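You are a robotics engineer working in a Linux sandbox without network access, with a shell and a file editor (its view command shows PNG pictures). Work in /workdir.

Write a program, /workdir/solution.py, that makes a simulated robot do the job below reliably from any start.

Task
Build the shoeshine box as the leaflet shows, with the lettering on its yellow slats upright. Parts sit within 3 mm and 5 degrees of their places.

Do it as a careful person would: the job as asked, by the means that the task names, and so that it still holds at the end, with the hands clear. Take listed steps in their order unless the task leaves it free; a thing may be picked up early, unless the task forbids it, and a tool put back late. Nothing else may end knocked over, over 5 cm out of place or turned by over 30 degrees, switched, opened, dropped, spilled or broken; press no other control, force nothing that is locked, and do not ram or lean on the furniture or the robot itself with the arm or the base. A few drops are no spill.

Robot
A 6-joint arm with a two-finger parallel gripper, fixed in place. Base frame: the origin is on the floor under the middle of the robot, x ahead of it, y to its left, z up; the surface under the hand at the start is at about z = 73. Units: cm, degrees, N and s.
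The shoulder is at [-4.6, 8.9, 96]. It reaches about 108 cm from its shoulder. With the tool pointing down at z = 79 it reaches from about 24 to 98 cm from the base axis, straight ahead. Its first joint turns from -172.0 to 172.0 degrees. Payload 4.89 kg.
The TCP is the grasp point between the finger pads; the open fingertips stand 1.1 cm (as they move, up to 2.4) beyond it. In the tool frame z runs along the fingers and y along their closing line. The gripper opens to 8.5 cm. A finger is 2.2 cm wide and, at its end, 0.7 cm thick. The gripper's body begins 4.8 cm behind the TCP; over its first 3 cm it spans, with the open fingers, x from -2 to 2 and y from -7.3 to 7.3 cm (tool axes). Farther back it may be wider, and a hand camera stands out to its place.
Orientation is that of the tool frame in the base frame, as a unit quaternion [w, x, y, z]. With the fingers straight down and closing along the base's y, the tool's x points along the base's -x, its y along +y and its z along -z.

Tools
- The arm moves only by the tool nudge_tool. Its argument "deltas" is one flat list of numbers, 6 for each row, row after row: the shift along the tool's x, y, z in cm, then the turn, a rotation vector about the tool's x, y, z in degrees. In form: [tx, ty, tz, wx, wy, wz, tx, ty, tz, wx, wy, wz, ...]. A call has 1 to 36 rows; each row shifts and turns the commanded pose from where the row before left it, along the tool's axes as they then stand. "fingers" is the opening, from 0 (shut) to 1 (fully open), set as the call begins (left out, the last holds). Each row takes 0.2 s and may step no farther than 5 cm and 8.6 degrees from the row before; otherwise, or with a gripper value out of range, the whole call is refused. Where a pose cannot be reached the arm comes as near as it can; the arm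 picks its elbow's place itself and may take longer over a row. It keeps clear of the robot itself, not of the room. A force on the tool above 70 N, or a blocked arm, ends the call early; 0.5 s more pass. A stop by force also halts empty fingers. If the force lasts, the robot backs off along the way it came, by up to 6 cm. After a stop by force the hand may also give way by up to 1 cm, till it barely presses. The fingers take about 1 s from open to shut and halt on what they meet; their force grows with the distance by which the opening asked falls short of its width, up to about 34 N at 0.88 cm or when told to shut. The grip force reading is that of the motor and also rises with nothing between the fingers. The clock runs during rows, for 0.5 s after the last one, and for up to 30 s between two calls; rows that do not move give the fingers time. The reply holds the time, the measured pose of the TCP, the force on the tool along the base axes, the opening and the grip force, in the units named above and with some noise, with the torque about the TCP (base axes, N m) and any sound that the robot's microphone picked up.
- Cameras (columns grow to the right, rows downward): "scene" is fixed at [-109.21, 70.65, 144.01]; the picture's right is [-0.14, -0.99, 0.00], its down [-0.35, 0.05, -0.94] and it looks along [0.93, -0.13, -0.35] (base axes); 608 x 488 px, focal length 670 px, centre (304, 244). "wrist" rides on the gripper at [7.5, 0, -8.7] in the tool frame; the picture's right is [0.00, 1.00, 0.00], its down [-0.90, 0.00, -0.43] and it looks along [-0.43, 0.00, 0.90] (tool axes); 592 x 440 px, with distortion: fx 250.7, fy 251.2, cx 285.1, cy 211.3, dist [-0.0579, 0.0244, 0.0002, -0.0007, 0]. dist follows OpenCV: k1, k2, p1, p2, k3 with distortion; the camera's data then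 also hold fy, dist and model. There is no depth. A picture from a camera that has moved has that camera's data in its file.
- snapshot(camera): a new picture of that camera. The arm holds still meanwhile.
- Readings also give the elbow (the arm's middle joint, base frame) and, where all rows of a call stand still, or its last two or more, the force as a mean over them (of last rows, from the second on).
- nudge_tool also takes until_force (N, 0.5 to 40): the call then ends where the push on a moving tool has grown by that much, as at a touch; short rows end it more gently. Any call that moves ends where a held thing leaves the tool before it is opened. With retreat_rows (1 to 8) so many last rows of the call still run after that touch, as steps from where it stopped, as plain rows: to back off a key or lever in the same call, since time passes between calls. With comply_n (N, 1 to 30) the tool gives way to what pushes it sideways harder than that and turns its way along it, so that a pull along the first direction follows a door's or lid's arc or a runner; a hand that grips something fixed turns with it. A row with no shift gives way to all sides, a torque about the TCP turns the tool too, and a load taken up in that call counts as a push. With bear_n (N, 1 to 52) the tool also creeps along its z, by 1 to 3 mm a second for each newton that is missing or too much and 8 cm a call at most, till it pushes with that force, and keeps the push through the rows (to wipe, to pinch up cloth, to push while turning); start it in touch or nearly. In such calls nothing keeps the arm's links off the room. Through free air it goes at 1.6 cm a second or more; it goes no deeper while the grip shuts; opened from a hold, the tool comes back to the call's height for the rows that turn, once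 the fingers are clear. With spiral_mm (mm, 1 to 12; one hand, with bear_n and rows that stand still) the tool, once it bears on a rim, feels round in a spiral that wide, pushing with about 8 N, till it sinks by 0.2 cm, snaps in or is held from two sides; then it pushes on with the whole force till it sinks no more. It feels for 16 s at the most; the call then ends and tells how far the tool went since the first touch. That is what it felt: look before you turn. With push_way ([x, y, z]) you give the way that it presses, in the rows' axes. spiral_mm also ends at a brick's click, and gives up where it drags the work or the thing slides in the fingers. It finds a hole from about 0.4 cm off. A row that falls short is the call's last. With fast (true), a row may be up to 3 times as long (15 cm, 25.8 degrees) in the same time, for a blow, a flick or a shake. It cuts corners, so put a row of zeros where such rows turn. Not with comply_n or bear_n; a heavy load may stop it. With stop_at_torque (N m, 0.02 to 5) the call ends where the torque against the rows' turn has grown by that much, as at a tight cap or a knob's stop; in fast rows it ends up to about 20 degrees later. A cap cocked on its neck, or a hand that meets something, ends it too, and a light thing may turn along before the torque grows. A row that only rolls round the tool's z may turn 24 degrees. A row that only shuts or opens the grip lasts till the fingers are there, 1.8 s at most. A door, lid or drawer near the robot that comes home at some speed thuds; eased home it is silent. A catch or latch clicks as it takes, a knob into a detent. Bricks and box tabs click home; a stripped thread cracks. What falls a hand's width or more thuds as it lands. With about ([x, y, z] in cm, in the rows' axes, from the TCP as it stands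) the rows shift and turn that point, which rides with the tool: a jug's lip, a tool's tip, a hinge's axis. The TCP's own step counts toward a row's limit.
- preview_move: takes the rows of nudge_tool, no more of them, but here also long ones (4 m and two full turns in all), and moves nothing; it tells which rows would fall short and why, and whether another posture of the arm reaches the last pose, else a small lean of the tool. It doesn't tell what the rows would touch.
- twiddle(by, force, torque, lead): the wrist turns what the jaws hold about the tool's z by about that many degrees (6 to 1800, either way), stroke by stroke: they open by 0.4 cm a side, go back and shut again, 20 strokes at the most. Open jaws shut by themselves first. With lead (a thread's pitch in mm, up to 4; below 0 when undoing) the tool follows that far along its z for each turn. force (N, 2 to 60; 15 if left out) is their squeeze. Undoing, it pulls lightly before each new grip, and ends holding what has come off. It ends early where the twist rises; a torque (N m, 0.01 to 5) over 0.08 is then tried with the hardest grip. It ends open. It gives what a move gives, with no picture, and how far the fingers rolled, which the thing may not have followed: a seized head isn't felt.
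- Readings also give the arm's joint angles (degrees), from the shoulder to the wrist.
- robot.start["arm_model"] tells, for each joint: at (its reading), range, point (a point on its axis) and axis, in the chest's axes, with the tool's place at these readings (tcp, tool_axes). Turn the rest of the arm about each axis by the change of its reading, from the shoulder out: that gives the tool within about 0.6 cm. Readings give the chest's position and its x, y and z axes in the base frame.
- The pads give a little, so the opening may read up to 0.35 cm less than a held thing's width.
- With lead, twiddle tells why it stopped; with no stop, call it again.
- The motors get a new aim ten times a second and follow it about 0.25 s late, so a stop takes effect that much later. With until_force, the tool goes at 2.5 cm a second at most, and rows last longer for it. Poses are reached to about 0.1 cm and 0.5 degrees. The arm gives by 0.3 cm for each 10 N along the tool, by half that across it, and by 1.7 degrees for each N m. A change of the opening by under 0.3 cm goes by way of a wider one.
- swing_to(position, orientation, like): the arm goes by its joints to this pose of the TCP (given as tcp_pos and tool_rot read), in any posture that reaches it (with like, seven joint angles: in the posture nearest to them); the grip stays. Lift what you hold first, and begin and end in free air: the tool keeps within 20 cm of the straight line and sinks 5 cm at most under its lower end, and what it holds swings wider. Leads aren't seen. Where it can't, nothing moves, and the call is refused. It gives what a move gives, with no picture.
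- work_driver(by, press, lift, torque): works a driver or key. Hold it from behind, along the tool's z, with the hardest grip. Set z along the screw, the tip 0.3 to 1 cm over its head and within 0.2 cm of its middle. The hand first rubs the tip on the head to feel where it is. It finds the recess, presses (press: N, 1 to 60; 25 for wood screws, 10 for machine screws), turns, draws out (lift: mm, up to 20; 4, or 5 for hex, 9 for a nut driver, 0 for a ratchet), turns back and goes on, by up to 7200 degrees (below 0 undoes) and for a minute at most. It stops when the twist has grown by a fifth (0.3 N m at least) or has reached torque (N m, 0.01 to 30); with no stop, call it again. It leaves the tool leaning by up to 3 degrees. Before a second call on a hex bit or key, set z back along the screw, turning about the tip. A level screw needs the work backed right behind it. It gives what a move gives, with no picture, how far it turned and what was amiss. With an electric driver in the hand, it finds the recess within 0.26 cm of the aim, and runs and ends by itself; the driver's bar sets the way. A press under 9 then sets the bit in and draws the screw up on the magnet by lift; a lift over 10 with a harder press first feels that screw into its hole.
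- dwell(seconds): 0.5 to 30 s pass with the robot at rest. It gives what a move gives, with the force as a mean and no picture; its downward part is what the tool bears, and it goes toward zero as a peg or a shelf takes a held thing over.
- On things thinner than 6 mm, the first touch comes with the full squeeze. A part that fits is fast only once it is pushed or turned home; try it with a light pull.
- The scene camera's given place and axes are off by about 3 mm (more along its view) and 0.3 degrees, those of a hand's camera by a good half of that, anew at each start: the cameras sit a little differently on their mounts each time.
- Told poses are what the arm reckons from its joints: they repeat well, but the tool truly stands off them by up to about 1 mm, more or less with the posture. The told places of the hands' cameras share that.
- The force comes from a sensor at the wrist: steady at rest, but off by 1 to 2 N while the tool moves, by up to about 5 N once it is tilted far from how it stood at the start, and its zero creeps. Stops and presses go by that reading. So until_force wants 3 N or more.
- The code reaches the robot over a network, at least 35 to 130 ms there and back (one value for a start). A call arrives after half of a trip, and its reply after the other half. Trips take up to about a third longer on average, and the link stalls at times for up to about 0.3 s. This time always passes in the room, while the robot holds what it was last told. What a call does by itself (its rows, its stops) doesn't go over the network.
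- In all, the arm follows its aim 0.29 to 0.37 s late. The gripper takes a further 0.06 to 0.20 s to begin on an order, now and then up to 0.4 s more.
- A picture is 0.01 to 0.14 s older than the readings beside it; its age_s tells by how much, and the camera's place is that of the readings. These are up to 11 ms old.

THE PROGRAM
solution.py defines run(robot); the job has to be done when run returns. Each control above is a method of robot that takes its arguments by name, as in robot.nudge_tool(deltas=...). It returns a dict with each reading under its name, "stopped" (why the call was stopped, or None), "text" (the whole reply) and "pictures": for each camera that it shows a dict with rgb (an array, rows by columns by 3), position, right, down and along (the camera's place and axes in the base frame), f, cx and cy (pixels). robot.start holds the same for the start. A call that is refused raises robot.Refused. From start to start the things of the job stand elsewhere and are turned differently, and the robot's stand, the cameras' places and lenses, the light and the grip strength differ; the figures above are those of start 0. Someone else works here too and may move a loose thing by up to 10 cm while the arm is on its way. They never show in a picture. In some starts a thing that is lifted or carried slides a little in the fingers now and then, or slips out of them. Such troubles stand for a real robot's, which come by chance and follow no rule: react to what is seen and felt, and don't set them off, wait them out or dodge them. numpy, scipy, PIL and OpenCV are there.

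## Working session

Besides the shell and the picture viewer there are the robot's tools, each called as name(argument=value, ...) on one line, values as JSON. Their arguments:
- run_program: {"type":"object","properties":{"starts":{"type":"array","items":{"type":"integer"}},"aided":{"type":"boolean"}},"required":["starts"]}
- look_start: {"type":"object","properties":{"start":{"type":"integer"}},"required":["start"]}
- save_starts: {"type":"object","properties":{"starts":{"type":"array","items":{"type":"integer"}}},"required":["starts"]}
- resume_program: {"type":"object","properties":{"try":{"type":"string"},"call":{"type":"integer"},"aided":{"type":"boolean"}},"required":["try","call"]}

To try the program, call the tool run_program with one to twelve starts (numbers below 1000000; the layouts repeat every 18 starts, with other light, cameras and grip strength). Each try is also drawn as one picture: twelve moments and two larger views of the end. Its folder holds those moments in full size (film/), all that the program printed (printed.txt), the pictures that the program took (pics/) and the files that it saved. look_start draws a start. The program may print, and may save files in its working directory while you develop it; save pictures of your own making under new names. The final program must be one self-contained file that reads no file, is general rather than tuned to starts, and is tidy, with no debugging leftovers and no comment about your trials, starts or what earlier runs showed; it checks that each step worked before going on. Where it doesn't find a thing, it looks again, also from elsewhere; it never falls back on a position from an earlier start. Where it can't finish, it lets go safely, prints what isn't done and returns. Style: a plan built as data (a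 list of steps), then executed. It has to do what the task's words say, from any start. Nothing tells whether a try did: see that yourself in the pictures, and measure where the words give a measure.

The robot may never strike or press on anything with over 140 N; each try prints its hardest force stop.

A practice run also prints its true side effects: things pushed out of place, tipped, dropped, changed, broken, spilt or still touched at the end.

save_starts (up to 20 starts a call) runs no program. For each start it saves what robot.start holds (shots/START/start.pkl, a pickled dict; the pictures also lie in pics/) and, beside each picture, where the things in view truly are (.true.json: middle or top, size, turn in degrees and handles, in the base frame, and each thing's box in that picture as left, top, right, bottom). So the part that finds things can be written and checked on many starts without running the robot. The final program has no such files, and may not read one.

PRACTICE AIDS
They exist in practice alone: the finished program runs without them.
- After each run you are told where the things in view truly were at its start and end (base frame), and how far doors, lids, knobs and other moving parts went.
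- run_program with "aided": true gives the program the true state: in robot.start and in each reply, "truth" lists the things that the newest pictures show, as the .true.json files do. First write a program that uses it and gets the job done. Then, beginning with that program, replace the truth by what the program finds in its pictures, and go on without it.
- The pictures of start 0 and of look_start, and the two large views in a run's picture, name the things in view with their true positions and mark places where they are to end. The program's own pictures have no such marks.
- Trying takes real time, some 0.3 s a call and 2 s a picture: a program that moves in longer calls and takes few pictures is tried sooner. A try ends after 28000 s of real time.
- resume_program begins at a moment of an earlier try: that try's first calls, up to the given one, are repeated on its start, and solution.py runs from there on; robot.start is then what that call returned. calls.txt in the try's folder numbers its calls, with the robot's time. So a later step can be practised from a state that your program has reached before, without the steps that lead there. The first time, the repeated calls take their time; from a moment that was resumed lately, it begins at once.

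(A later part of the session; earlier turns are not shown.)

View /workdir/runs/017_start59/film.png

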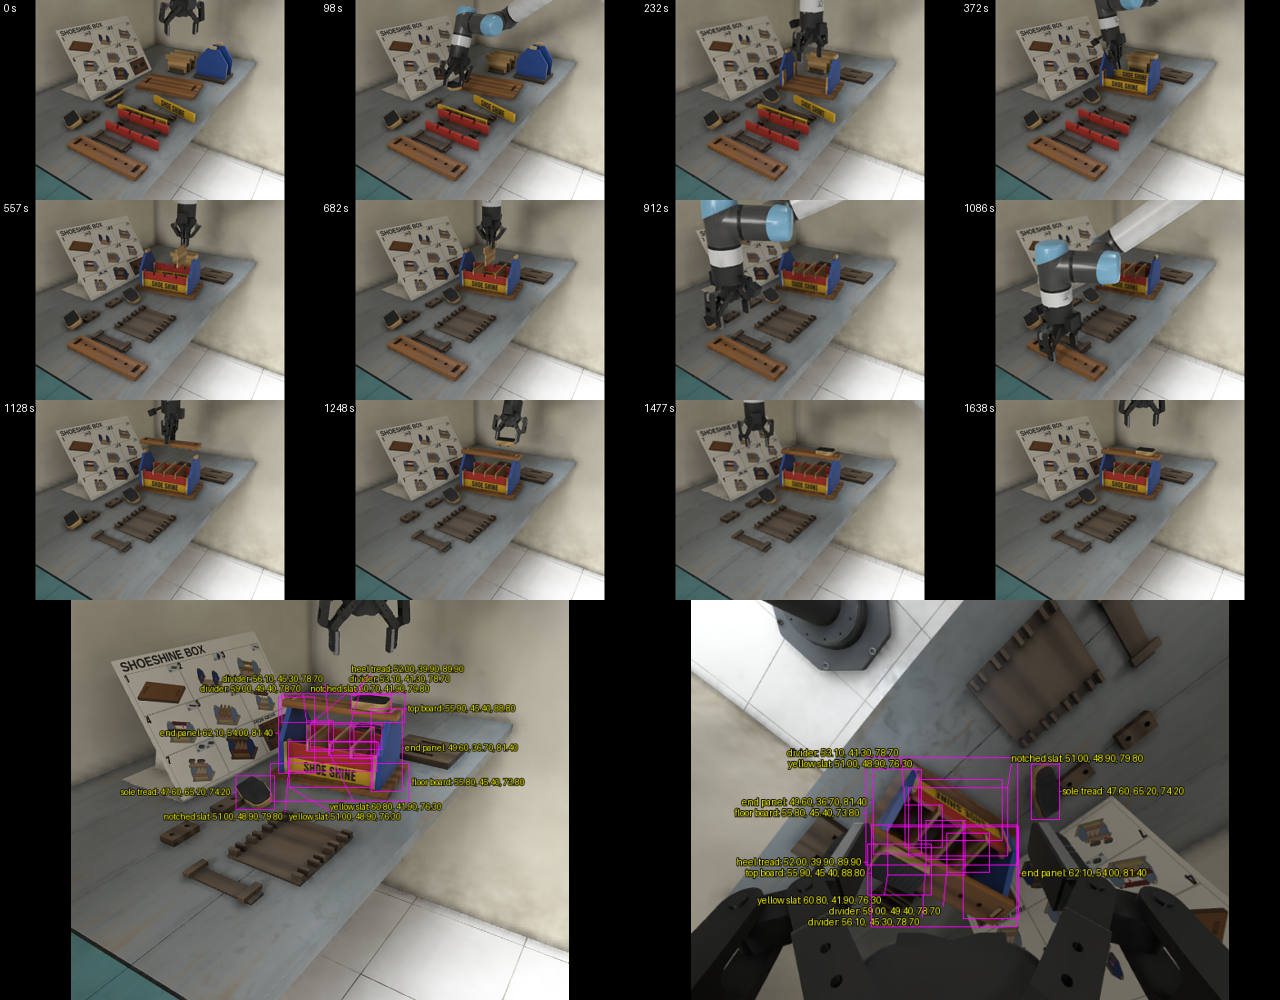

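```bash
cd /workdir && for s in 59 61 55; do echo == $s; sed -n '/first divider JOB/,/top board JOB/p' runs/017_start$s/log.txt | cut -c1-200; done
```

```text
== 59
[271] first divider JOB insert divider [72.4 37.5 77.6] tilt 0 cost 2.3 w 0.6 2.6 slant 0 1s
[276]   confirm divider [(0.84, 83)] [-0.    0.01  0.03] [-0.1  0.1 -0.1]
[279]   confirm divider [(0.87, 82)] [ 0.01  0.01 -0.  ] [ 0. -0. -0.]
[283]   closed 0.6 [1.16 0.01 1.04] [-0.05  0.03 -0.04]
[286]   load [(0.53, 33), (0.88, 94)] [ 0.01 -0.01  0.04] [-0.2  0.3 -0.3] bite 1.64
[291]   load [(0.42, 32), (0.63, 73)] [-0.35 -0.01 -0.1 ] [-0.2 -0.3 -0.2] bite 1.71
[292] TRUTH divider [53.1, 41.2, 86.2] -126.0 0 off [ 0.19 -0.17 -0.02]
[298]   press 0.04 [-0.81 -0.8  12.22] [-0.05  0.24  0.04]
[303]   sits first divider True [(0.83, 82), (0.64, 57)] [ 0.14 -0.04 -0.05] [ 0.4  0.2 -0. ]
[303] second divider JOB insert divider [75.9 34.1 77.6] tilt 1 cost 2.3 w 0.6 2.6 slant 1 1s
[308]   confirm divider [(0.87, 82)] [0.   0.03 0.02] [-0.1  0.1 -0.1]
[311]   confirm divider [(0.87, 82)] [0.   0.01 0.  ] [ 0.1  0.  -0. ]
[315]   closed 0.6 [ 1.36 -0.63  0.79] [-0.03 -0.06 -0.05]
[318]   load [(0.48, 32), (0.88, 95)] [-0.04 -0.    0.03] [-0.2 -0.2 -0.3] bite 1.61
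[323]   load [(0.45, 30), (0.83, 76)] [-0.27 -0.01 -0.07] [-0.2  0.  -0.1] bite 1.68
[331]   press 0.06 [-0.25 -0.75 14.46] [ 0.02  0.17 -0.02]
[336]   sits second divider True [(0.88, 82), (0.86, 60)] [ 0.14 -0.07 -0.03] [ 0.3  0.1 -0.1]
[336] third divider JOB insert divider [79.3 30.7 77.6] tilt 1 cost 0.0 w 0.6 2.6 slant 1 0s
[342]   confirm divider [(0.8, 82)] [-0.02 -0.01  0.03] [ 0.  -0.1 -0. ]
[345]   confirm divider [(0.79, 84)] [ 0.01 -0.    0.  ] [ 0.1 -0.  -0. ]
[349]   closed 0.6 [ 0.39 -0.14  1.11] [ 0.03 -0.01  0.09]
[352]   load [(0.51, 36), (0.9, 86)] [ 0.01 -0.01  0.05] [-0.3  0.1 -0.4] bite 2.44
[357]   load [(0.46, 37), (0.84, 65)] [-0.34 -0.01 -0.11] [-0.2 -0.3  0. ] bite 2.55
[357]   box 0.49 858.0 [ 0.01 -0.03 -0.01] [ 0.   0.  -0.1]
[364]   press 0.07 [-1.32 -1.41 11.57] [0.   0.13 0.  ]
[369]   box 0.39 742.0 [0.04 0.08 0.02] [-0.1  0.  -0. ]
[369]   box 0.39 742.0 [0.04 0.08 0.02] [-0.1  0.  -0. ]
[369]   sits third divider True [(0.78, 84), (0.84, 54)] [ 0.18  0.05 -0.03] [-0.2  0.3 -0.1]
[378]   box 0.53 3518.0 [ 0.04  0.13 -0.05] [ 0.  -0.  -0.1]
[378]   box 0.53 3518.0 [0. 0. 0.] [0. 0. 0.]
[378]   box 0.53 3517.0 [0. 0. 0.] [   0.1    0.1 -180. ]
[378]   box 0.53 3517.0 [0. 0. 0.] [0. 0. 0.]
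[378]   box 0.53 3517.0 [-0. -0.  0.] [0. 0. 0.]
[378]   box 0.53 3518.0 [0. 0. 0.] [   0.1    0.1 -180. ]
[378] top board JOB insert top board [13.5 75.3 73.7] tilt 0 cost 1.1 w 5.6 7.6 slant 0 0s
== 61
[336] first divider JOB insert divider [58.4 37.4 77.6] tilt 1 cost 2.3 w 0.6 2.6 slant 1 1s
[340]   confirm divider [(0.77, 85)] [-0.01  0.04  0.01] [ 0.  0. -0.]
[343]   confirm divider [(0.76, 87)] [-0.02 -0.02  0.02] [ 0.1 -0.1 -0. ]
[347]   closed 0.61 [ 1.14 -1.15  0.82] [ 0.02 -0.09  0.09]
[350]   load [(0.21, 34), (0.85, 35)] [-0.06  0.    0.06] [0.1 0.6 0.2] bite 1.76
[354]   load [(0.19, 32), (0.92, 94)] [-0.07  0.   -0.01] [ 0.  -0.4  0. ] bite 1.75
[360] STOP  stopped in row 3: the force on the tool changed by [35.69, 40.99, 83.53] [0.1, -0.2, 1.6]
[363]   press 0.06 [-1.42 -1.43 13.43] [-0.17  0.25 -0.01]
[368]   sits first divider True [(0.76, 84), (0.8, 46)] [0.03 0.   0.05] [ 0.3  0.1 -0.1]
[368] second divider JOB insert divider [61.8 34.  77.7] tilt 0 cost 2.3 w 0.6 2.6 slant 0 1s
[372]   confirm divider [(0.76, 85)] [0.01 0.01 0.01] [-0.   0.  -0.1]
[375]   confirm divider [(0.8, 82)] [-0.01  0.02  0.01] [ 0.  -0.1  0.1]
[379]   closed 0.61 [ 0.49 -0.01  0.39] [-0.04 -0.06 -0.03]
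[382]   load [(0.15, 33), (0.78, 40)] [-0.07  0.    0.06] [0.1 0.6 0. ] bite 1.64
[386]   load [(0.11, 33), (0.86, 73)] [ 0.19 -0.   -0.02] [-0.1 -0.5 -0.1] bite 1.63
[392] STOP  stopped in row 35: the force on the tool changed b [23.78, 41.21, 84.51] [-0.6, -2.0, 0.4]
[399]   press -0.03 [-0.67 -0.73 13.09] [-0.12  0.12  0.03]
[404]   sits second divider True [(0.78, 83), (0.65, 21)] [0.16 0.08 0.04] [ 0.1 -0.5 -0.1]
[404] third divider JOB insert divider [65.2 30.5 77.7] tilt 1 cost 0.0 w 0.6 2.6 slant 1 0s
[408]   confirm divider [(0.75, 84)] [-0.01 -0.03  0.03] [ 0.1  0.  -0. ]
[411]   confirm divider [(0.76, 82)] [-0.03  0.    0.01] [-0.  -0.1  0. ]
[415]   closed 0.61 [ 0.22 -0.03  1.18] [ 0.08 -0.01 -0.11]
[418]   load [(0.47, 38), (0.83, 54)] [-0.03  0.01  0.11] [0.3 0.3 0.3] bite 2.18
[423]   load [(0.48, 40), (0.9, 92)] [-0.07  0.   -0.04] [ 0.  -0.1 -0. ] bite 2.22
[423]   box 0.52 857.0 [-0.   -0.01 -0.02] [-0.  0. -0.]
[430] STOP  stopped in row 3: the force on the tool changed by [29.81, 41.1, 83.08] [0.4, 0.0, 2.0]
[433]   press 0.08 [-1.41 -1.5  14.12] [-0.16  0.16  0.  ]
[438]   box 0.5 759.0 [-0.01  0.   -0.01] [-0.   0.1  0. ]
[438]   sits third divider True [(0.66, 86), (0.76, 33)] [0.09 0.02 0.01] [-0.1  0.3  0.3]
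[438] top board JOB insert top board [58.4 50.9 73.9] tilt 6 cost 1.8 w 5.6 8.1 slant 2 0s
== 55
[254] first divider JOB insert divider [58.2 37.4 77.6] tilt 0 cost 2.3 w 0.6 2.6 slant 0 1s
[258]   confirm divider [(0.86, 97)] [-0.06  0.03  0.01] [ 0.2  0.4 -0.1]
[261]   confirm divider [(0.8, 96)] [-0.01  0.03 -0.  ] [ 0.1  0.1 -0. ]
[265]   closed 0.61 [ 0.45 -0.19  0.58] [-0.02 -0.05 -0.01]
[268]   load [(0.74, 30), (0.75, 55)] [ 0.01 -0.01  0.18] [-0.3 -1.1 -0.2] bite 1.45
[272]   load [(0.67, 35), (0.83, 91)] [ 0.15 -0.01  0.19] [-0.1  4.7 -0.2] bite 1.52
[280]   press -0.04 [-0.67 -1.5  11.94] [-0.18 -0.01 -0.05]
[285]   sits first divider True [(0.84, 82), (0.49, 37)] [-0.07  0.04  0.09] [-0.8  0.1 -0.4]
[285] second divider JOB insert divider [61.6 34.  77.6] tilt 0 cost 2.3 w 0.6 2.6 slant 0 1s
[290]   confirm divider [(0.89, 97)] [-0.03  0.03 -0.02] [ 0.3  0.2 -0. ]
[293]   confirm divider [(0.82, 96)] [ 0.    0.01 -0.  ] [-0.2 -0.  -0.1]
[297]   closed 0.61 [0.   0.01 0.76] [-0.06  0.01  0.01]
[300]   load [(0.6, 30), (0.82, 66)] [-0.02 -0.01  0.08] [-0.2 -0.4 -0.4] bite 1.61
[304]   load [(0.78, 30), (0.84, 79)] [ 0.03 -0.   -0.1 ] [-0.   0.1  0.2] bite 1.72
[304]   box 0.54 696.0 [ 0.01 -0.   -0.  ] [-0.   0.   0.1]
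[312]   press 0.0 [-0.71  0.2  13.4 ] [-0.11  0.01 -0.04]
[317]   sits second divider True [(0.85, 82), (0.19, 16)] [-0.07  0.12  0.04] [-0.9 -0.1 -0.3]
[317] third divider JOB insert divider [65.  30.6 77.7] tilt 0 cost 0.0 w 0.6 2.6 slant 0 0s
[321]   confirm divider [(0.73, 96)] [-0.03  0.   -0.02] [0.1 0.1 0. ]
[324]   confirm divider [(0.8, 97)] [-0.06  0.09  0.  ] [ 0.7  0.7 -0. ]
[328]   closed 0.61 [ 1.08 -1.01  0.55] [ 0.02 -0.05  0.01]
[331]   load [(0.52, 38), (0.83, 83)] [ 0.06 -0.01  0.04] [-0.3  0.4 -0.3] bite 2.38
[335]   load [(0.55, 39), (0.84, 85)] [-0.04 -0.    0.02] [-0.2 -0.3  0.1] bite 2.35
[335]   box 0.52 857.0 [-0.09  0.02  0.02] [ 0.1 -0.  -0.2]
[340] STOP  stopped in row 3: the force on the tool changed by [35.16, 47.21, 82.87] [-0.2, 0.4, 1.2]
[343]   press -0.03 [-1.53 -1.59 12.93] [-0.1   0.03 -0.01]
[348]   box 0.48 785.0 [-0.04 -0.01 -0.01] [ 0.  -0.  -0.2]
[348]   sits third divider True [(0.78, 82), (0.6, 22)] [-0.02 -0.03  0.04] [ 0.2 -0.  -0.1]
[348] top board JOB insert top board [ 0.4 76.4 74.5] tilt 4 cost 0.8 w 5.6 7.6 slant 4 0s
```

```bash
cd /workdir && python3 dev/show.py 017_start59 351 352 356 357 -z
```

```text
(no output)
```

View /workdir/v/show.png

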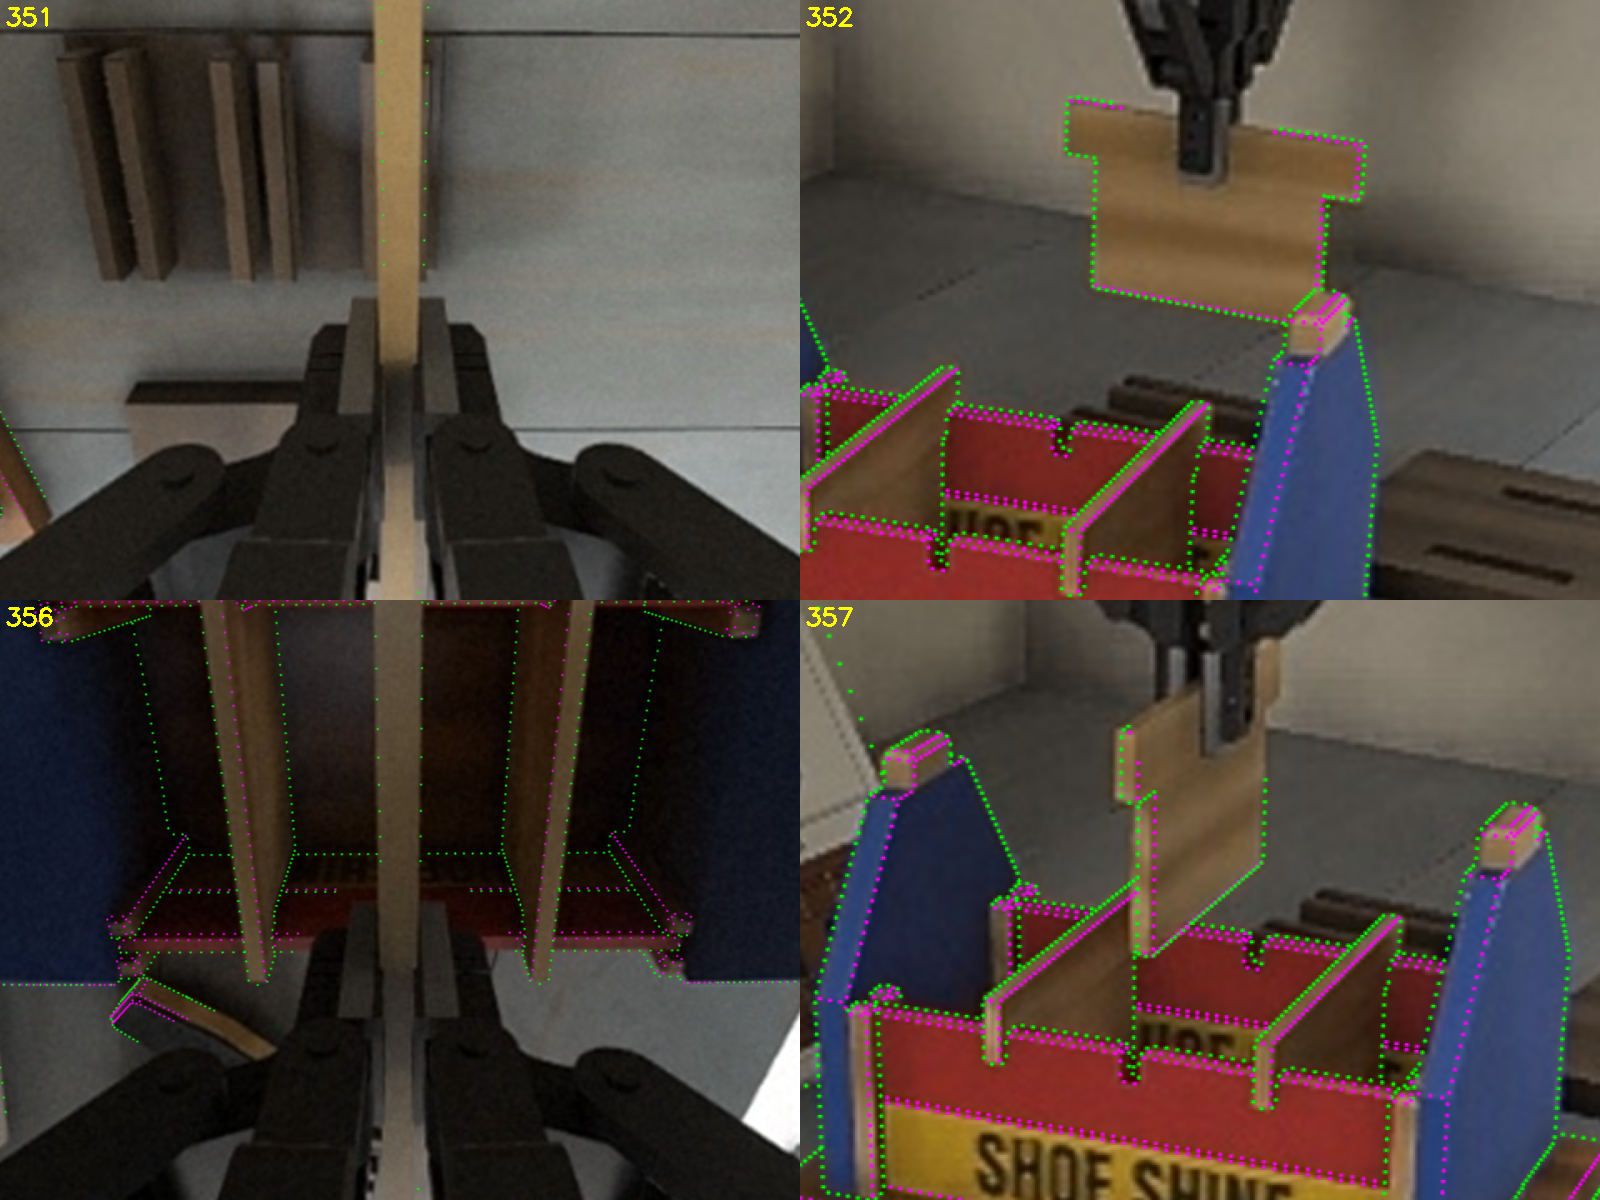

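```bash
cd /workdir && python3 dev/show.py 017_start59 285 290 351 356
```

```text
(no output)
```

View /workdir/v/show.png

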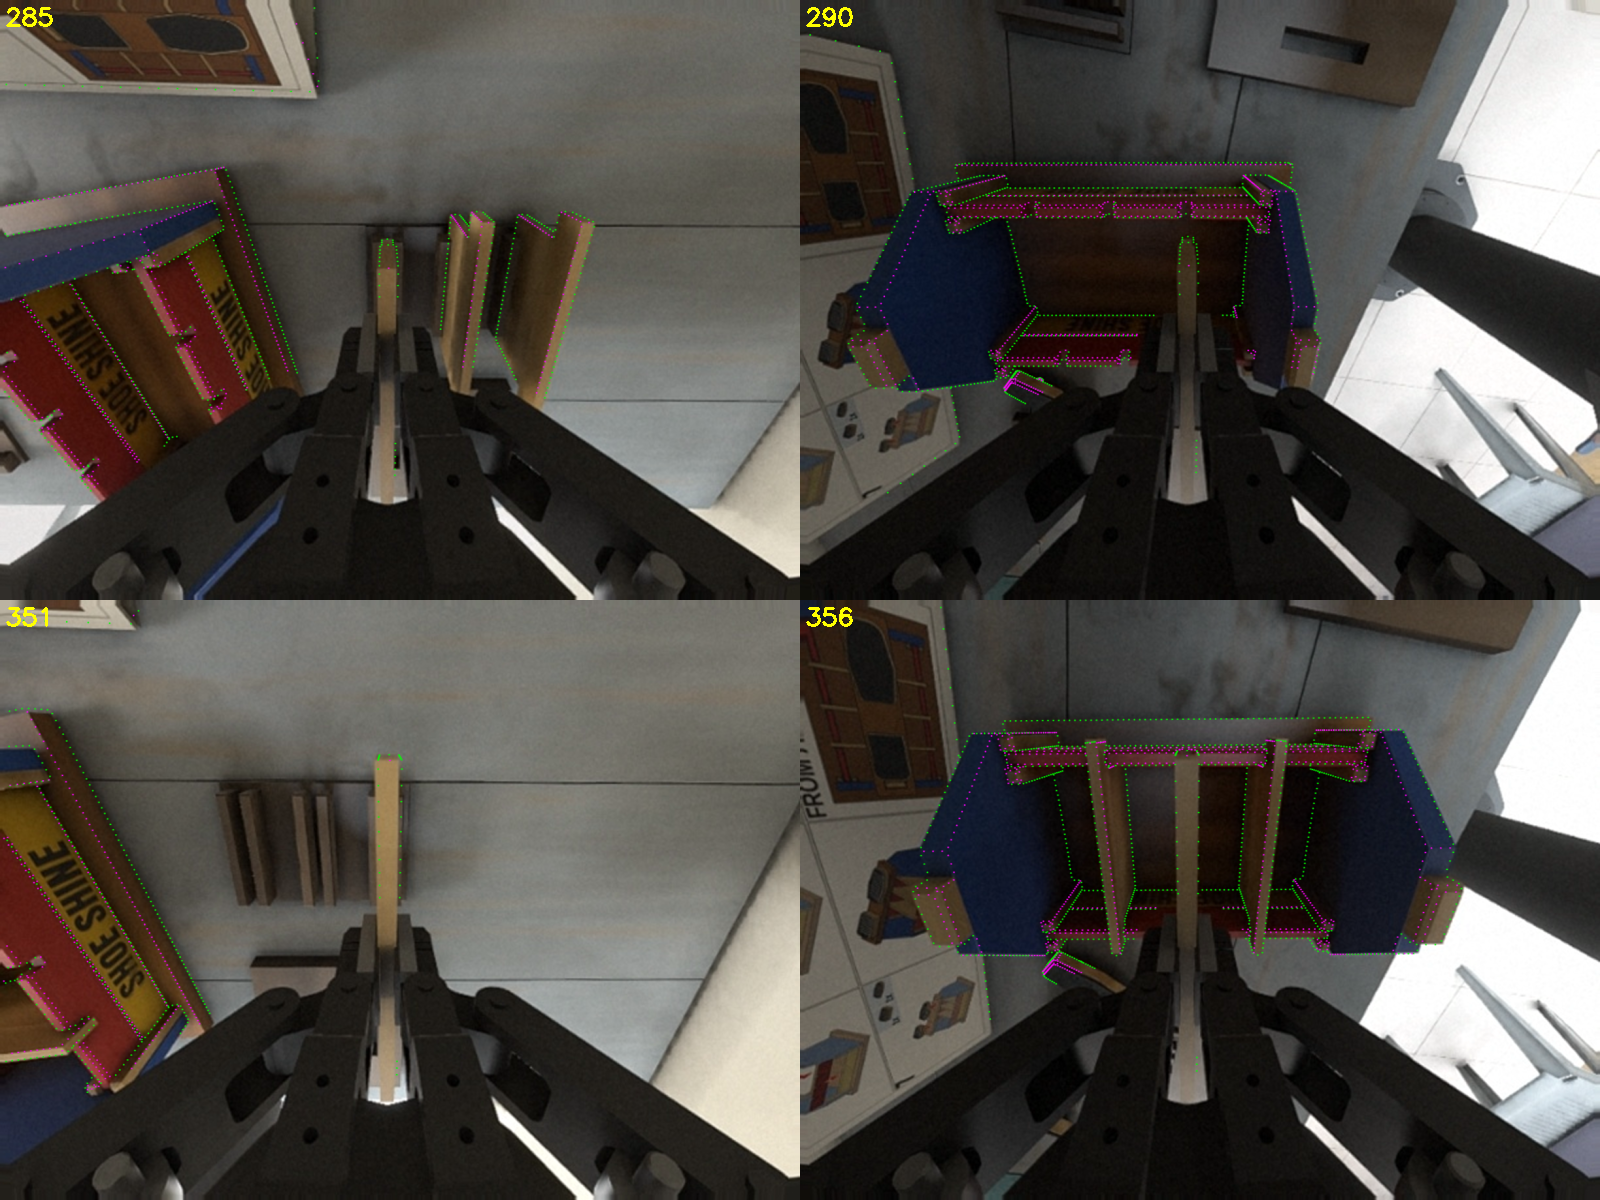

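```bash
cd /workdir && python3 dev/show.py 017_start59 398 425 476 550
```

```text
(no output)
```

View /workdir/v/show.png

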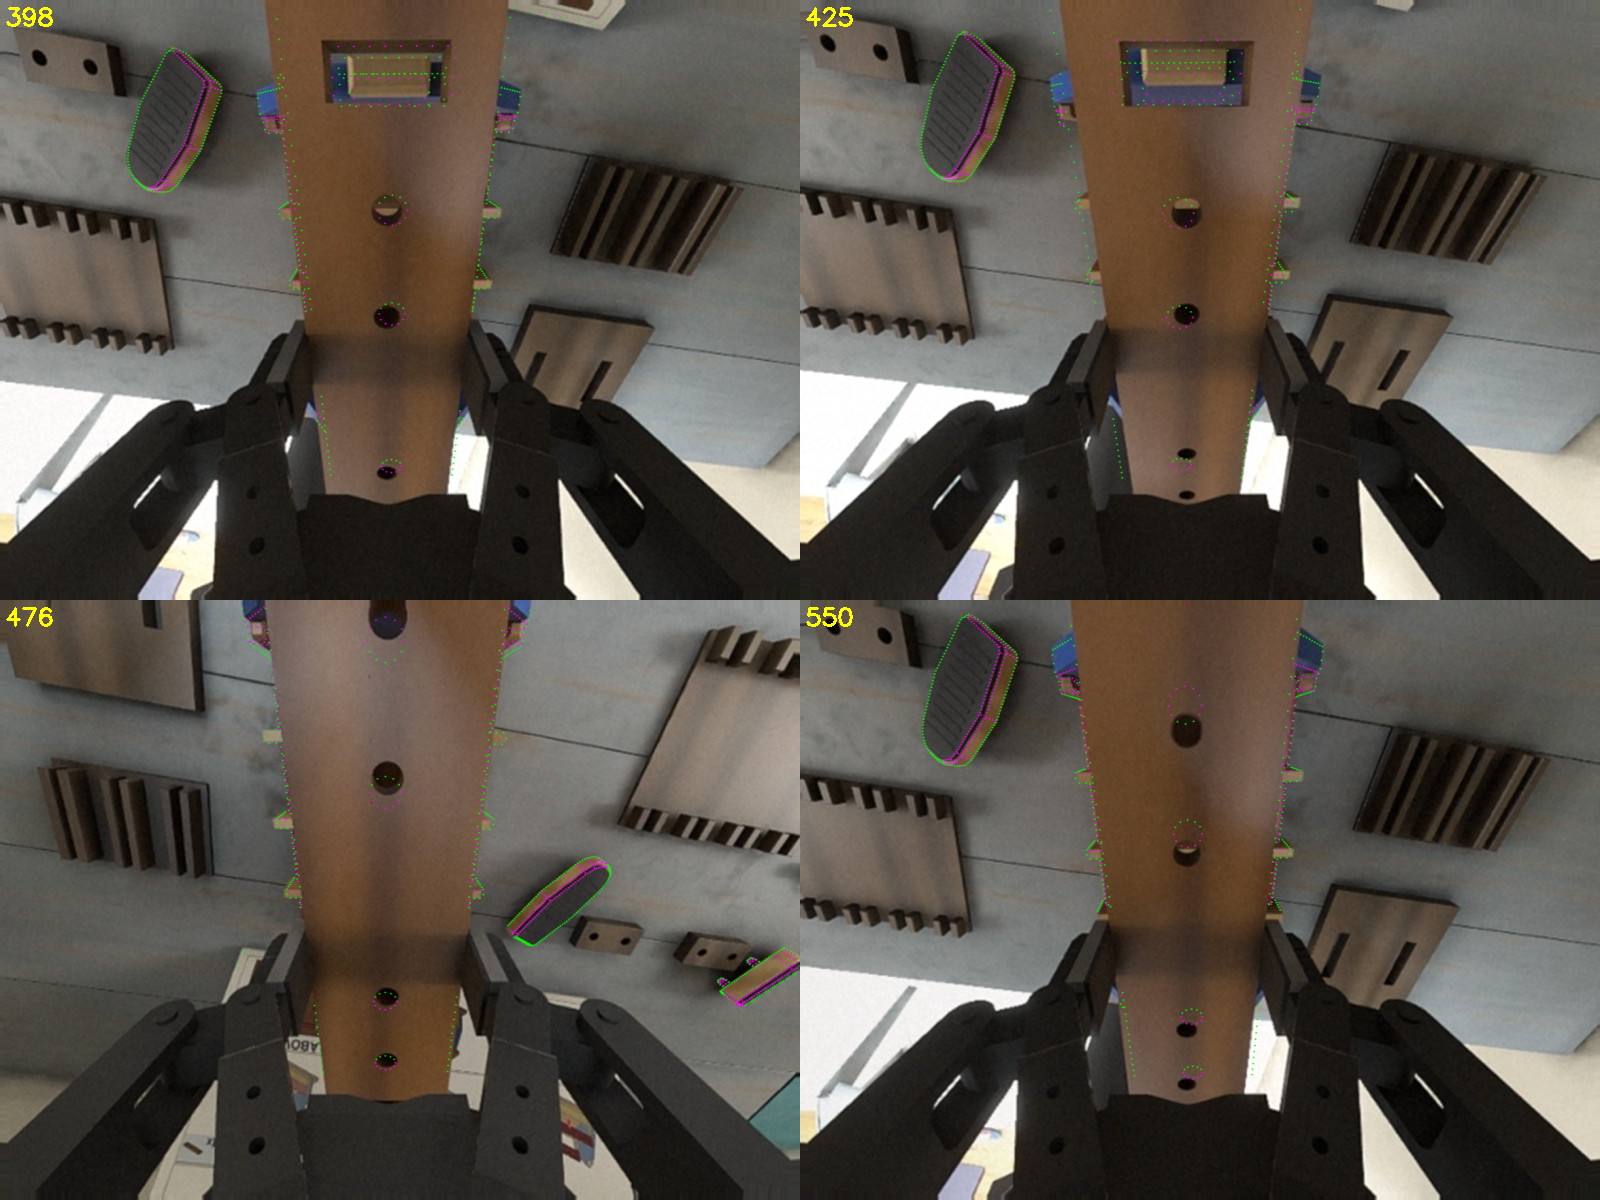

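```bash
cd /workdir && python3 dev/show.py 017_start59 535 538 544 545
```

```text
(no output)
```

View /workdir/v/show.png

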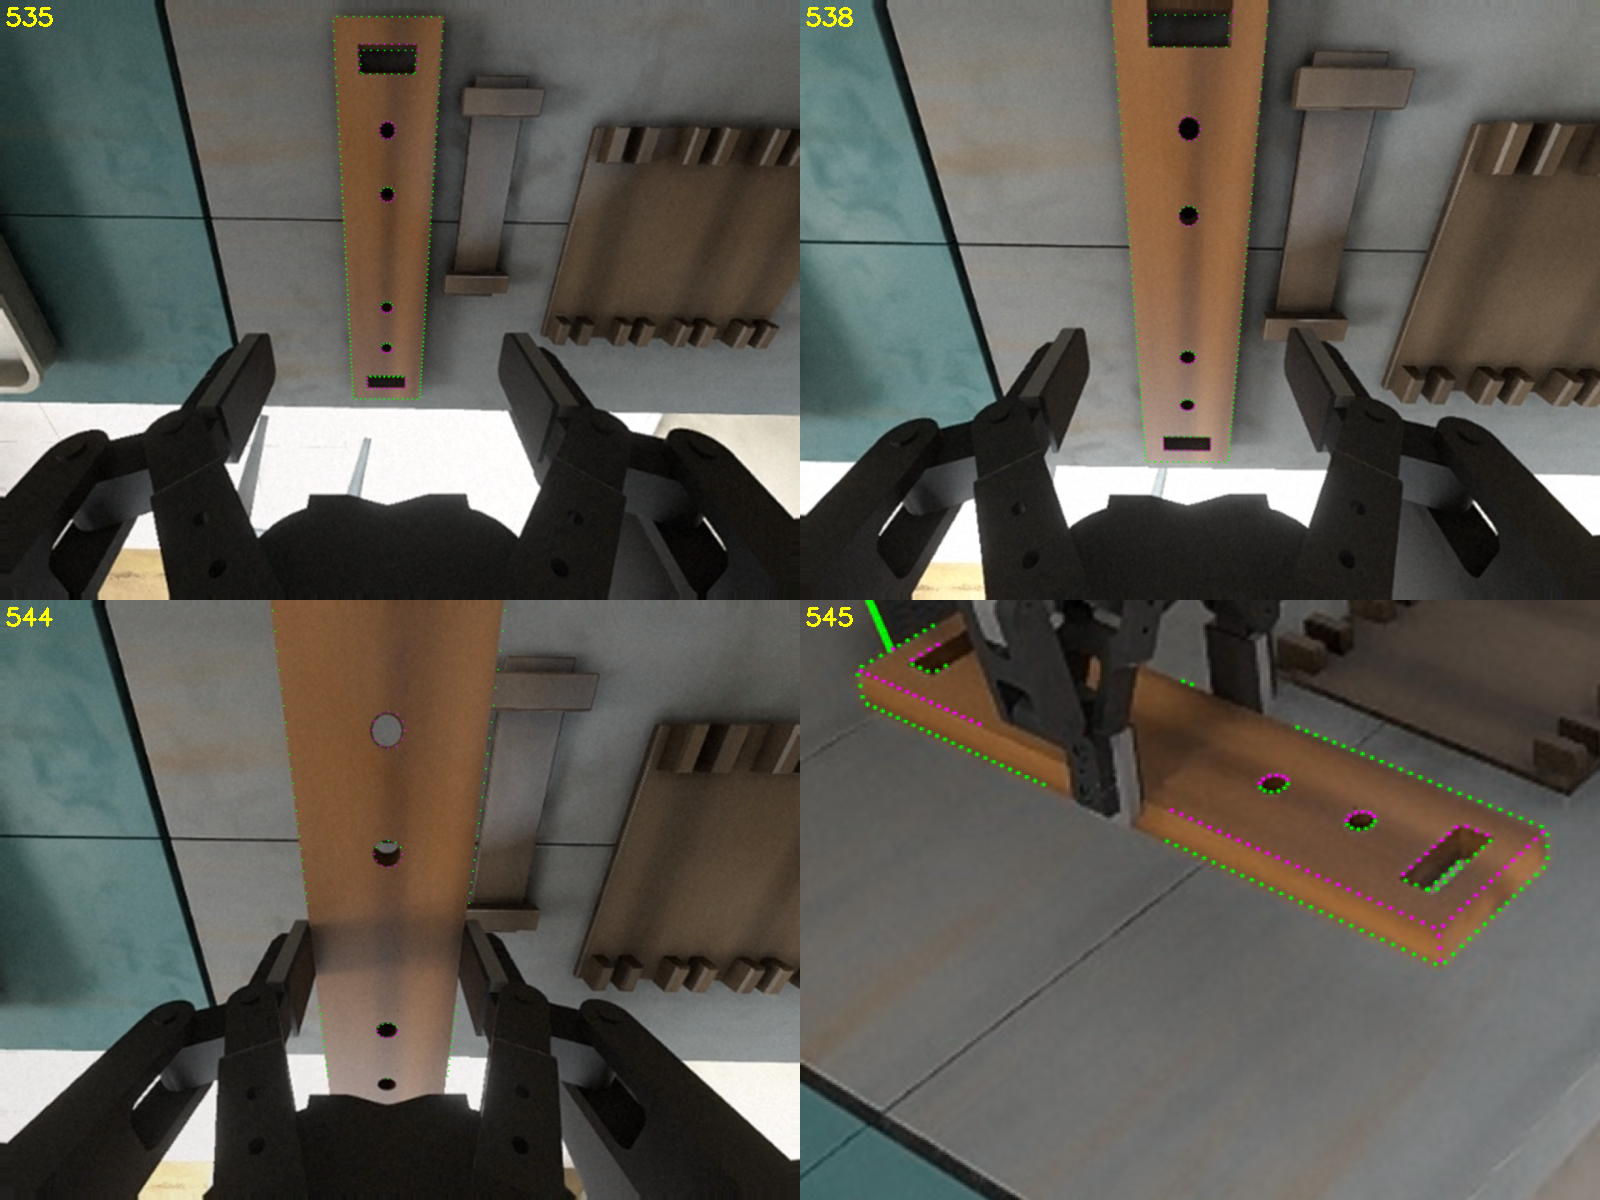

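```bash
cd /workdir && awk '$1>=543 && $1<=570' runs/017_start59/moves.txt | cut -c1-200
```

```text
543 1093.1 8 {} [13.34, 75.41, 81.6] [-0.1, 0.0, -0.8] [-0.01, -0.02, -0.04] 5.59 
546 1101.3 36 {} [41.25, 62.24, 97.91] [-0.7, 0.5, -0.5] [-0.09, -0.1, -0.05] 5.59 
547 1106.4 22 {} [56.47, 46.07, 97.95] [-0.2, 0.5, -0.6] [-0.08, -0.03, -0.03] 5.59 
548 1108.6 4 {'until_force': 9.0} [56.48, 46.08, 94.94] [0.1, 0.2, -0.5] [-0.03, 0.0, -0.03] 5.59 
549 1109.7 2 {} [56.06, 45.64, 95.08] [-0.1, 0.2, 0.0] [-0.03, -0.01, -0.02] 5.59 
552 1112.0 7 {'until_force': 6.0} [56.12, 45.75, 92.56] [-0.7, 0.6, 0.0] [-0.1, -0.11, -0.02] 5.59 
553 1113.1 2 {} [56.15, 45.86, 92.44] [0.2, 0.6, -0.4] [-0.1, 0.0, -0.02] 5.59 
554 1114.1 2 {} [56.26, 45.75, 92.47] [-0.4, 0.1, -0.4] [-0.01, -0.07, -0.03] 5.59 
555 1115.2 2 {} [56.14, 45.77, 92.43] [-0.4, 0.1, -0.4] [-0.03, -0.07, -0.04] 5.59 
556 1116.5 3 {} [56.14, 45.77, 92.43] [-0.23, 0.14, -0.46] [-0.03, -0.05, -0.05] 5.59 
557 1118.3 10 {'until_force': 9.0} [56.14, 45.8, 92.02] [0.1, -0.1, 0.6] [0.12, -0.12, -0.05] 5.59 stopped in row 7: the force on the tool chang
558 1119.6 3 {} [56.15, 45.81, 92.02] [0.24, 0.12, 1.1] [0.08, -0.04, -0.04] 5.59 
559 1121.5 6 {} [56.17, 45.83, 92.01] [-0.48, -0.02, 5.08] [-0.11, 0.11, -0.07] 5.59 
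560 1123.3 6 {} [56.19, 45.85, 92.01] [-1.42, -0.06, 10.44] [0.1, -0.03, -0.04] 5.59 
561 1124.4 2 {} [56.16, 45.8, 92.01] [-0.1, 0.6, 3.6] [0.17, -0.06, -0.06] 5.59 
564 1126.3 5 {} [56.16, 45.79, 93.42] [0.1, 0.0, -1.0] [-0.01, -0.01, -0.04] 5.59 
565 1127.8 2 {'until_force': 9.0} [56.11, 45.74, 95.12] [0.1, 0.1, -1.2] [-0.02, -0.02, -0.03] 5.59 
568 1129.5 7 {'until_force': 6.0} [56.13, 45.73, 93.97] [0.0, 0.2, 0.0] [-0.03, -0.01, -0.05] 1.43 stopped in row 5: the held thing left the too
569 1130.7 3 {} [56.12, 45.72, 93.97] [-0.1, -0.15, 0.38] [-0.02, -0.05, -0.04] 0.0 
570 1132.4 5 {} [56.09, 45.71, 99.95] [-0.6, 0.2, 0.3] [-0.04, -0.1, -0.04] 0.0 
```

```bash
cd /workdir && cat > dev/lg.sh <<'EOF'
# usage: lg.sh RUN 'pattern' before after : log lines round a note, without repeats of box lines
awk '!(/  box / && substr($0,1,index($0,"]"))==last){print} {last=(/  box /)?substr($0,1,index($0,"]")):""}' /workdir/runs/$1/log.txt | grep -B$3 -A$4 -E "$2" | cut -c1-190
EOF
for s in 54 62; do echo "== $s"; sh dev/lg.sh 017_start$s 'does not sit' 14 10; done; echo == 58;  sh dev/lg.sh 017_start58 'does not sit' 12 6
```

```text
== 54
[367]   load [(0.63, 42), (0.93, 98)] [ 0.03 -0.01  0.  ] [-0.1  0.5 -0.5] bite 2.21
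[373]   load [(0.59, 45), (0.88, 57)] [ 0.09 -0.    0.13] [ 0.   0.2 -0. ] bite 2.09
[384]   press -0.08 [-0.53 -0.3  12.53] [0.16 0.14 0.04]
[389]   sits second notched slat True [(0.76, 118), (0.92, 96)] [ 0.02 -0.04  0.05] [-0.4  0.8 -0. ]
[389] first divider JOB insert divider [72.4 37.4 77.6] tilt 0 cost 2.3 w 0.6 2.6 slant 0 1s
[393]   confirm divider [(0.82, 89)] [-0.01  0.03 -0.  ] [-0.1  0.2  0. ]
[396]   confirm divider [(0.9, 82)] [-0.02  0.02  0.01] [-0.1 -0.   0. ]
[400]   closed 0.61 [ 0.01 -0.02  0.96] [0.02 0.02 0.01]
[403]   load [(0.48, 32), (0.83, 95)] [-0.01 -0.01  0.01] [-0.3 -0.  -0.5] bite 1.7
[407]   load [(0.44, 33), (0.83, 95)] [ 0.02 -0.    0.02] [-0.1  0.2 -0.1] bite 1.69
[416]   press 0.06 [ 5.77  4.43 13.87] [-0.04 -0.09  0.  ]
[421]   box 0.64 555.0 [-0.15 -0.04  0.02] [ 0.   0.1 -0.3]
[421]   sits first divider False [(0.79, 82), (0.74, 55)] [0.09 0.07 0.57] [-3.5  4.2  0.1]
[430]   sits first divider False [(0.83, 91), (0.71, 94), (0.68, 90), (0.8, 78)] [0.09 0.09 0.55] [-3.   4.7 -0. ]
[430] NOTE first divider: the divider does not sit in its place
[430]   let_go
[439]   found divider [51.1 35.6 79.2] 124 up [0.  0.1 1. ] 0.83
[439] first divider JOB insert divider [51.1 35.6 79.2] tilt 6 cost 2.1 w 0.6 2.6 slant 6 1s
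[442]   confirm divider [(0.92, 82)] [ 0.01 -0.02  0.02] [-0.2 -0.1  0. ]
[445]   confirm divider [(0.91, 82)] [-0.   -0.02  0.01] [ 0.1 -0.   0. ]
[449]   closed 0.61 [-0.13  0.7   0.84] [-0.07 -0.01 -0.09]
[452]   load [(0.84, 47), (0.82, 99)] [-0.03 -0.    0.01] [-0.1 -0.2  0. ] bite 2.3
[456]   load [(0.83, 51), (0.82, 100)] [ 0.04  0.01 -0.03] [0.2 0.1 0.1] bite 2.32
[464]   press 0.04 [-1.2   0.36 12.83] [-0.18  0.12 -0.01]
[469]   sits first divider True [(0.92, 82), (0.83, 50)] [-0.01  0.    0.01] [-0.1  0.   0.1]
== 62
[249]   load [(0.84, 46), (0.91, 62)] [0.03 0.01 0.02] [ 0.2 -0.3  0.5] bite 2.24
[260]   press -0.08 [-2.79 -0.81 11.65] [-0.11 -0.03  0.02]
[265]   box 0.54 367.0 [ 0.01  0.03 -0.01] [0.1 0.1 0. ]
[265]   sits second notched slat True [(0.7, 116), (0.89, 61)] [-0.01  0.03  0.01] [-0.6  0.4 -0.2]
[265] first divider JOB insert divider [61.8 41.  77.6] tilt 0 cost 2.3 w 0.6 2.6 slant 0 1s
[270]   confirm divider [(0.82, 86)] [-0.01  0.02 -0.01] [0.1 0.1 0. ]
[273]   confirm divider [(0.88, 82)] [-0.    0.03 -0.  ] [-0.1 -0.  -0.1]
[277]   closed 0.59 [-0.53  0.35 -0.04] [0.01 0.06 0.  ]
[280]   load [(0.62, 33), (0.64, 31)] [-0.01 -0.01  0.09] [-0.2  0.6 -0.4] bite 1.64
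[284]   load [(0.7, 33), (0.87, 93)] [-0.02 -0.   -0.03] [-0.1 -0.2  0.2] bite 1.65
[288] TRUTH divider [47.5, 46.0, 79.4] -38.0 4 off [-0.06 -0.12  0.39]
[292]   press -0.0 [ 0.3   2.27 13.45] [-0.09 -0.08  0.01]
[297]   sits first divider False [(0.83, 82), (0.78, 38)] [0.05 0.13 0.66] [-3.5  2.2 -0.6]
[306]   sits first divider False [(0.82, 90), (0.74, 96), (0.62, 88), (0.73, 70)] [-0.01  0.09  0.53] [-4.3  3.5 -0.6]
[306] NOTE first divider: the divider does not sit in its place
[306]   let_go
[315]   found divider [47.6 46.1 79.2] 141 up [-0.   0.1  1. ] 0.74
[315] first divider JOB insert divider [47.6 46.1 79.2] tilt 6 cost 2.1 w 0.6 2.6 slant 6 0s
[319]   confirm divider [(0.92, 82)] [-0.   -0.05  0.03] [ 0.2 -0.1 -0.1]
[322]   confirm divider [(0.91, 82)] [-0.03 -0.01 -0.  ] [-0.1 -0.1 -0. ]
[326]   closed 0.59 [-0.46  0.25 -0.18] [ 0.05 -0.07  0.1 ]
[329]   load [(0.83, 48), (0.84, 81)] [0.   0.   0.14] [-0.  -0.3 -0.1] bite 2.35
[333]   load [(0.76, 49), (0.86, 94)] [-0.03  0.   -0.03] [ 0.1 -0.2  0.1] bite 2.37
[343]   press -0.01 [-0.88 -0.12 12.83] [ 0.01 -0.05  0.  ]
[348]   sits first divider True [(0.92, 82), (0.8, 37)] [-0.02 -0.02  0.11] [ 0.1 -0.2 -0.3]
== 58
[218]   press -0.01 [-1.63 -0.8  10.63] [0.03 0.03 0.13]
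[223]   sits second notched slat True [(0.86, 117), (0.79, 78)] [ 0.04 -0.01 -0.02] [ 0.3 -0.1 -0.4]
[223] first divider JOB insert divider [54.8 34.  77.6] tilt 0 cost 2.3 w 0.6 2.6 slant 0 1s
[227]   confirm divider [(0.81, 82)] [ 0.01 -0.    0.04] [-0.1  0.   0. ]
[230]   confirm divider [(0.81, 82)] [ 0.01 -0.01  0.01] [ 0.1 -0.  -0. ]
[234]   closed 0.59 [ 0.4   0.36 -0.58] [-0.06  0.03  0.02]
[237]   load [(0.41, 31), (0.84, 67)] [-0.06  0.01  0.09] [0.2 0.4 0.3] bite 1.65
[242]   load [(0.17, 34), (0.8, 77)] [-0.06 -0.   -0.04] [-0.1 -0.4 -0.3] bite 1.66
[246] TRUTH divider [29.4, 33.0, 79.4] -142.0 4 off [-0.08  0.12  0.27]
[249]   press 0.14 [ 2.52 -4.52 16.  ] [0.04 0.09 0.03]
[254]   sits first divider False [(0.72, 82), (0.74, 48)] [ 0.13 -0.01  0.64] [ 2.8  2.6 -0.5]
[263]   sits first divider False [(0.69, 92), (0.62, 93), (0.72, 92), (0.67, 92)] [ 0.2  -0.01  0.6 ] [ 4.2  3.  -0.7]
[263] NOTE first divider: the divider does not sit in its place
[263]   let_go
[272]   found divider [29.5 32.9 79.3] -142 up [-0.  -0.1  1. ] 0.68
[272] first divider JOB insert divider [29.5 32.9 79.3] tilt 6 cost 2.1 w 0.6 2.6 slant 6 0s
[275]   confirm divider [(0.81, 82)] [-0.03  0.01  0.02] [ 0.1 -0.   0. ]
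[278]   confirm divider [(0.79, 82)] [-0.    0.01  0.02] [-0.1 -0.1 -0. ]
[282]   closed 0.59 [-0.54  0.38 -0.68] [-0.03 -0.01 -0.04]
--
[516] top board JOB insert top board [ 2.8 69.6 75.2] tilt 0 cost 0.3 w 5.6 7.6 slant 0 0s
[519]   confirm top board [(0.89, 206)] [ 0.05 -0.02  0.01] [-0.2  0.  -0. ]
[522]   confirm top board [(0.89, 182)] [-0.01  0.01 -0.01] [ 0.1 -0.  -0. ]
[526]   closed 5.59 [0.72 0.66 0.19] [ 0.02 -0.01  0.02]
[529]   load [(0.67, 87), (0.94, 155)] [ 0.04 -0.01  0.01] [-0.1 -0.1 -0.5] bite 1.8
[534]   load [(0.59, 87), (0.91, 160)] [-0.   -0.01  0.03] [-0.2  0.2 -0.1] bite 1.78
[534]   box 0.45 100.0 [-0.2  -0.04 -0.03] [ 0.  -0.1  0.3]
[537] STOP  stopped in row 10: the force on the tool changed b [31.44, 34.69, 90.24] [0.5, 0.3, 1.0]
[540]   press 0.54 [-0.15  0.29 10.09] [-0.1   0.25 -0.01]
[545]   box 0.45 539.0 [0.18 0.03 0.01] [ 0.  -0.  -0.3]
[545]   sits top board False [(0.73, 178), (0.91, 207)] [-0.15 -0.06  0.63] [ 2.2 -2.3  0.2]
[554]   sits top board False [(0.81, 187), (0.72, 165), (0.78, 169), (0.78, 190)] [-0.15 -0.03  0.63] [ 2.  -2.4  0.2]
[554] NOTE top board: the top board does not sit in its place
[554]   let_go
[563]   box 0.34 3099.0 [-0.01  0.01  0.03] [-0.1  0.1 -0.1]
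[571]   box 0.22 3539.0 [-0.02 -0.03 -0.02] [-0.1 -0.   0. ]
[571]   found top board [33.2 36.1 89.5] 39 up [0.06 0.   1.  ] 0.78
[593] top board JOB insert top board [33.2 36.1 89.5] tilt 3 cost 0.3 w 5.6 7.6 slant 3 0s
[596]   confirm top board [(0.8, 200)] [-0.   -0.02  0.1 ] [-0.1  0.3 -0.1]
[599]   confirm top board [(0.81, 174)] [ 0.02  0.01 -0.01] [ 0.1 -0.2  0. ]
[603]   closed 5.59 [-0.04  0.47  0.24] [ 0.13 -0.03 -0.02]
[606]   load [(0.45, 86), (0.91, 165)] [ 0.08 -0.    0.01] [-0.2 -0.2  0. ] bite 1.75
[610]   load [(0.64, 87), (0.9, 159)] [-0.03 -0.01  0.02] [0.4 0.2 0.4] bite 1.74
[610]   box 0.41 111.0 [-0.13 -0.01 -0.06] [ 0.2 -0.2  0.3]
[616] STOP  stopped in row 10: the force on the tool changed b [31.38, 34.61, 90.27] [0.2, 0.0, 1.8]
[619]   press 0.53 [-0.72 -0.21 12.1 ] [-0.15 -0.12  0.  ]
[624]   box 0.47 532.0 [0.2  0.03 0.01] [ 0.  -0.  -0.3]
[624]   sits top board False [(0.7, 178), (0.92, 207)] [-0.14 -0.13  0.62] [ 2.3 -2.2  0.2]
[633]   sits top board False [(0.82, 184), (0.75, 166), (0.79, 169), (0.78, 188)] [-0.18 -0.12  0.63] [ 2.  -2.5  0.2]
[633] NOTE top board: the top board does not sit in its place
[633]   let_go
[642]   box 0.36 3086.0 [-0.04 -0.02  0.03] [-0.   0.1 -0.1]
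[642]   found top board [31.3 34.4 89.3] 39 up [ 0.06 -0.01  1.  ] 0.56
[642] top board JOB insert top board [31.3 34.4 89.3] tilt 3 cost 0.3 w 5.6 7.6 slant 3 0s
[646]   confirm top board [(0.53, 206)] [0.01 0.   0.16] [-0.1  0.2  0.1]
[649]   confirm top board [(0.48, 182)] [ 0.02 -0.01 -0.03] [-0.1  0.1 -0.1]
```

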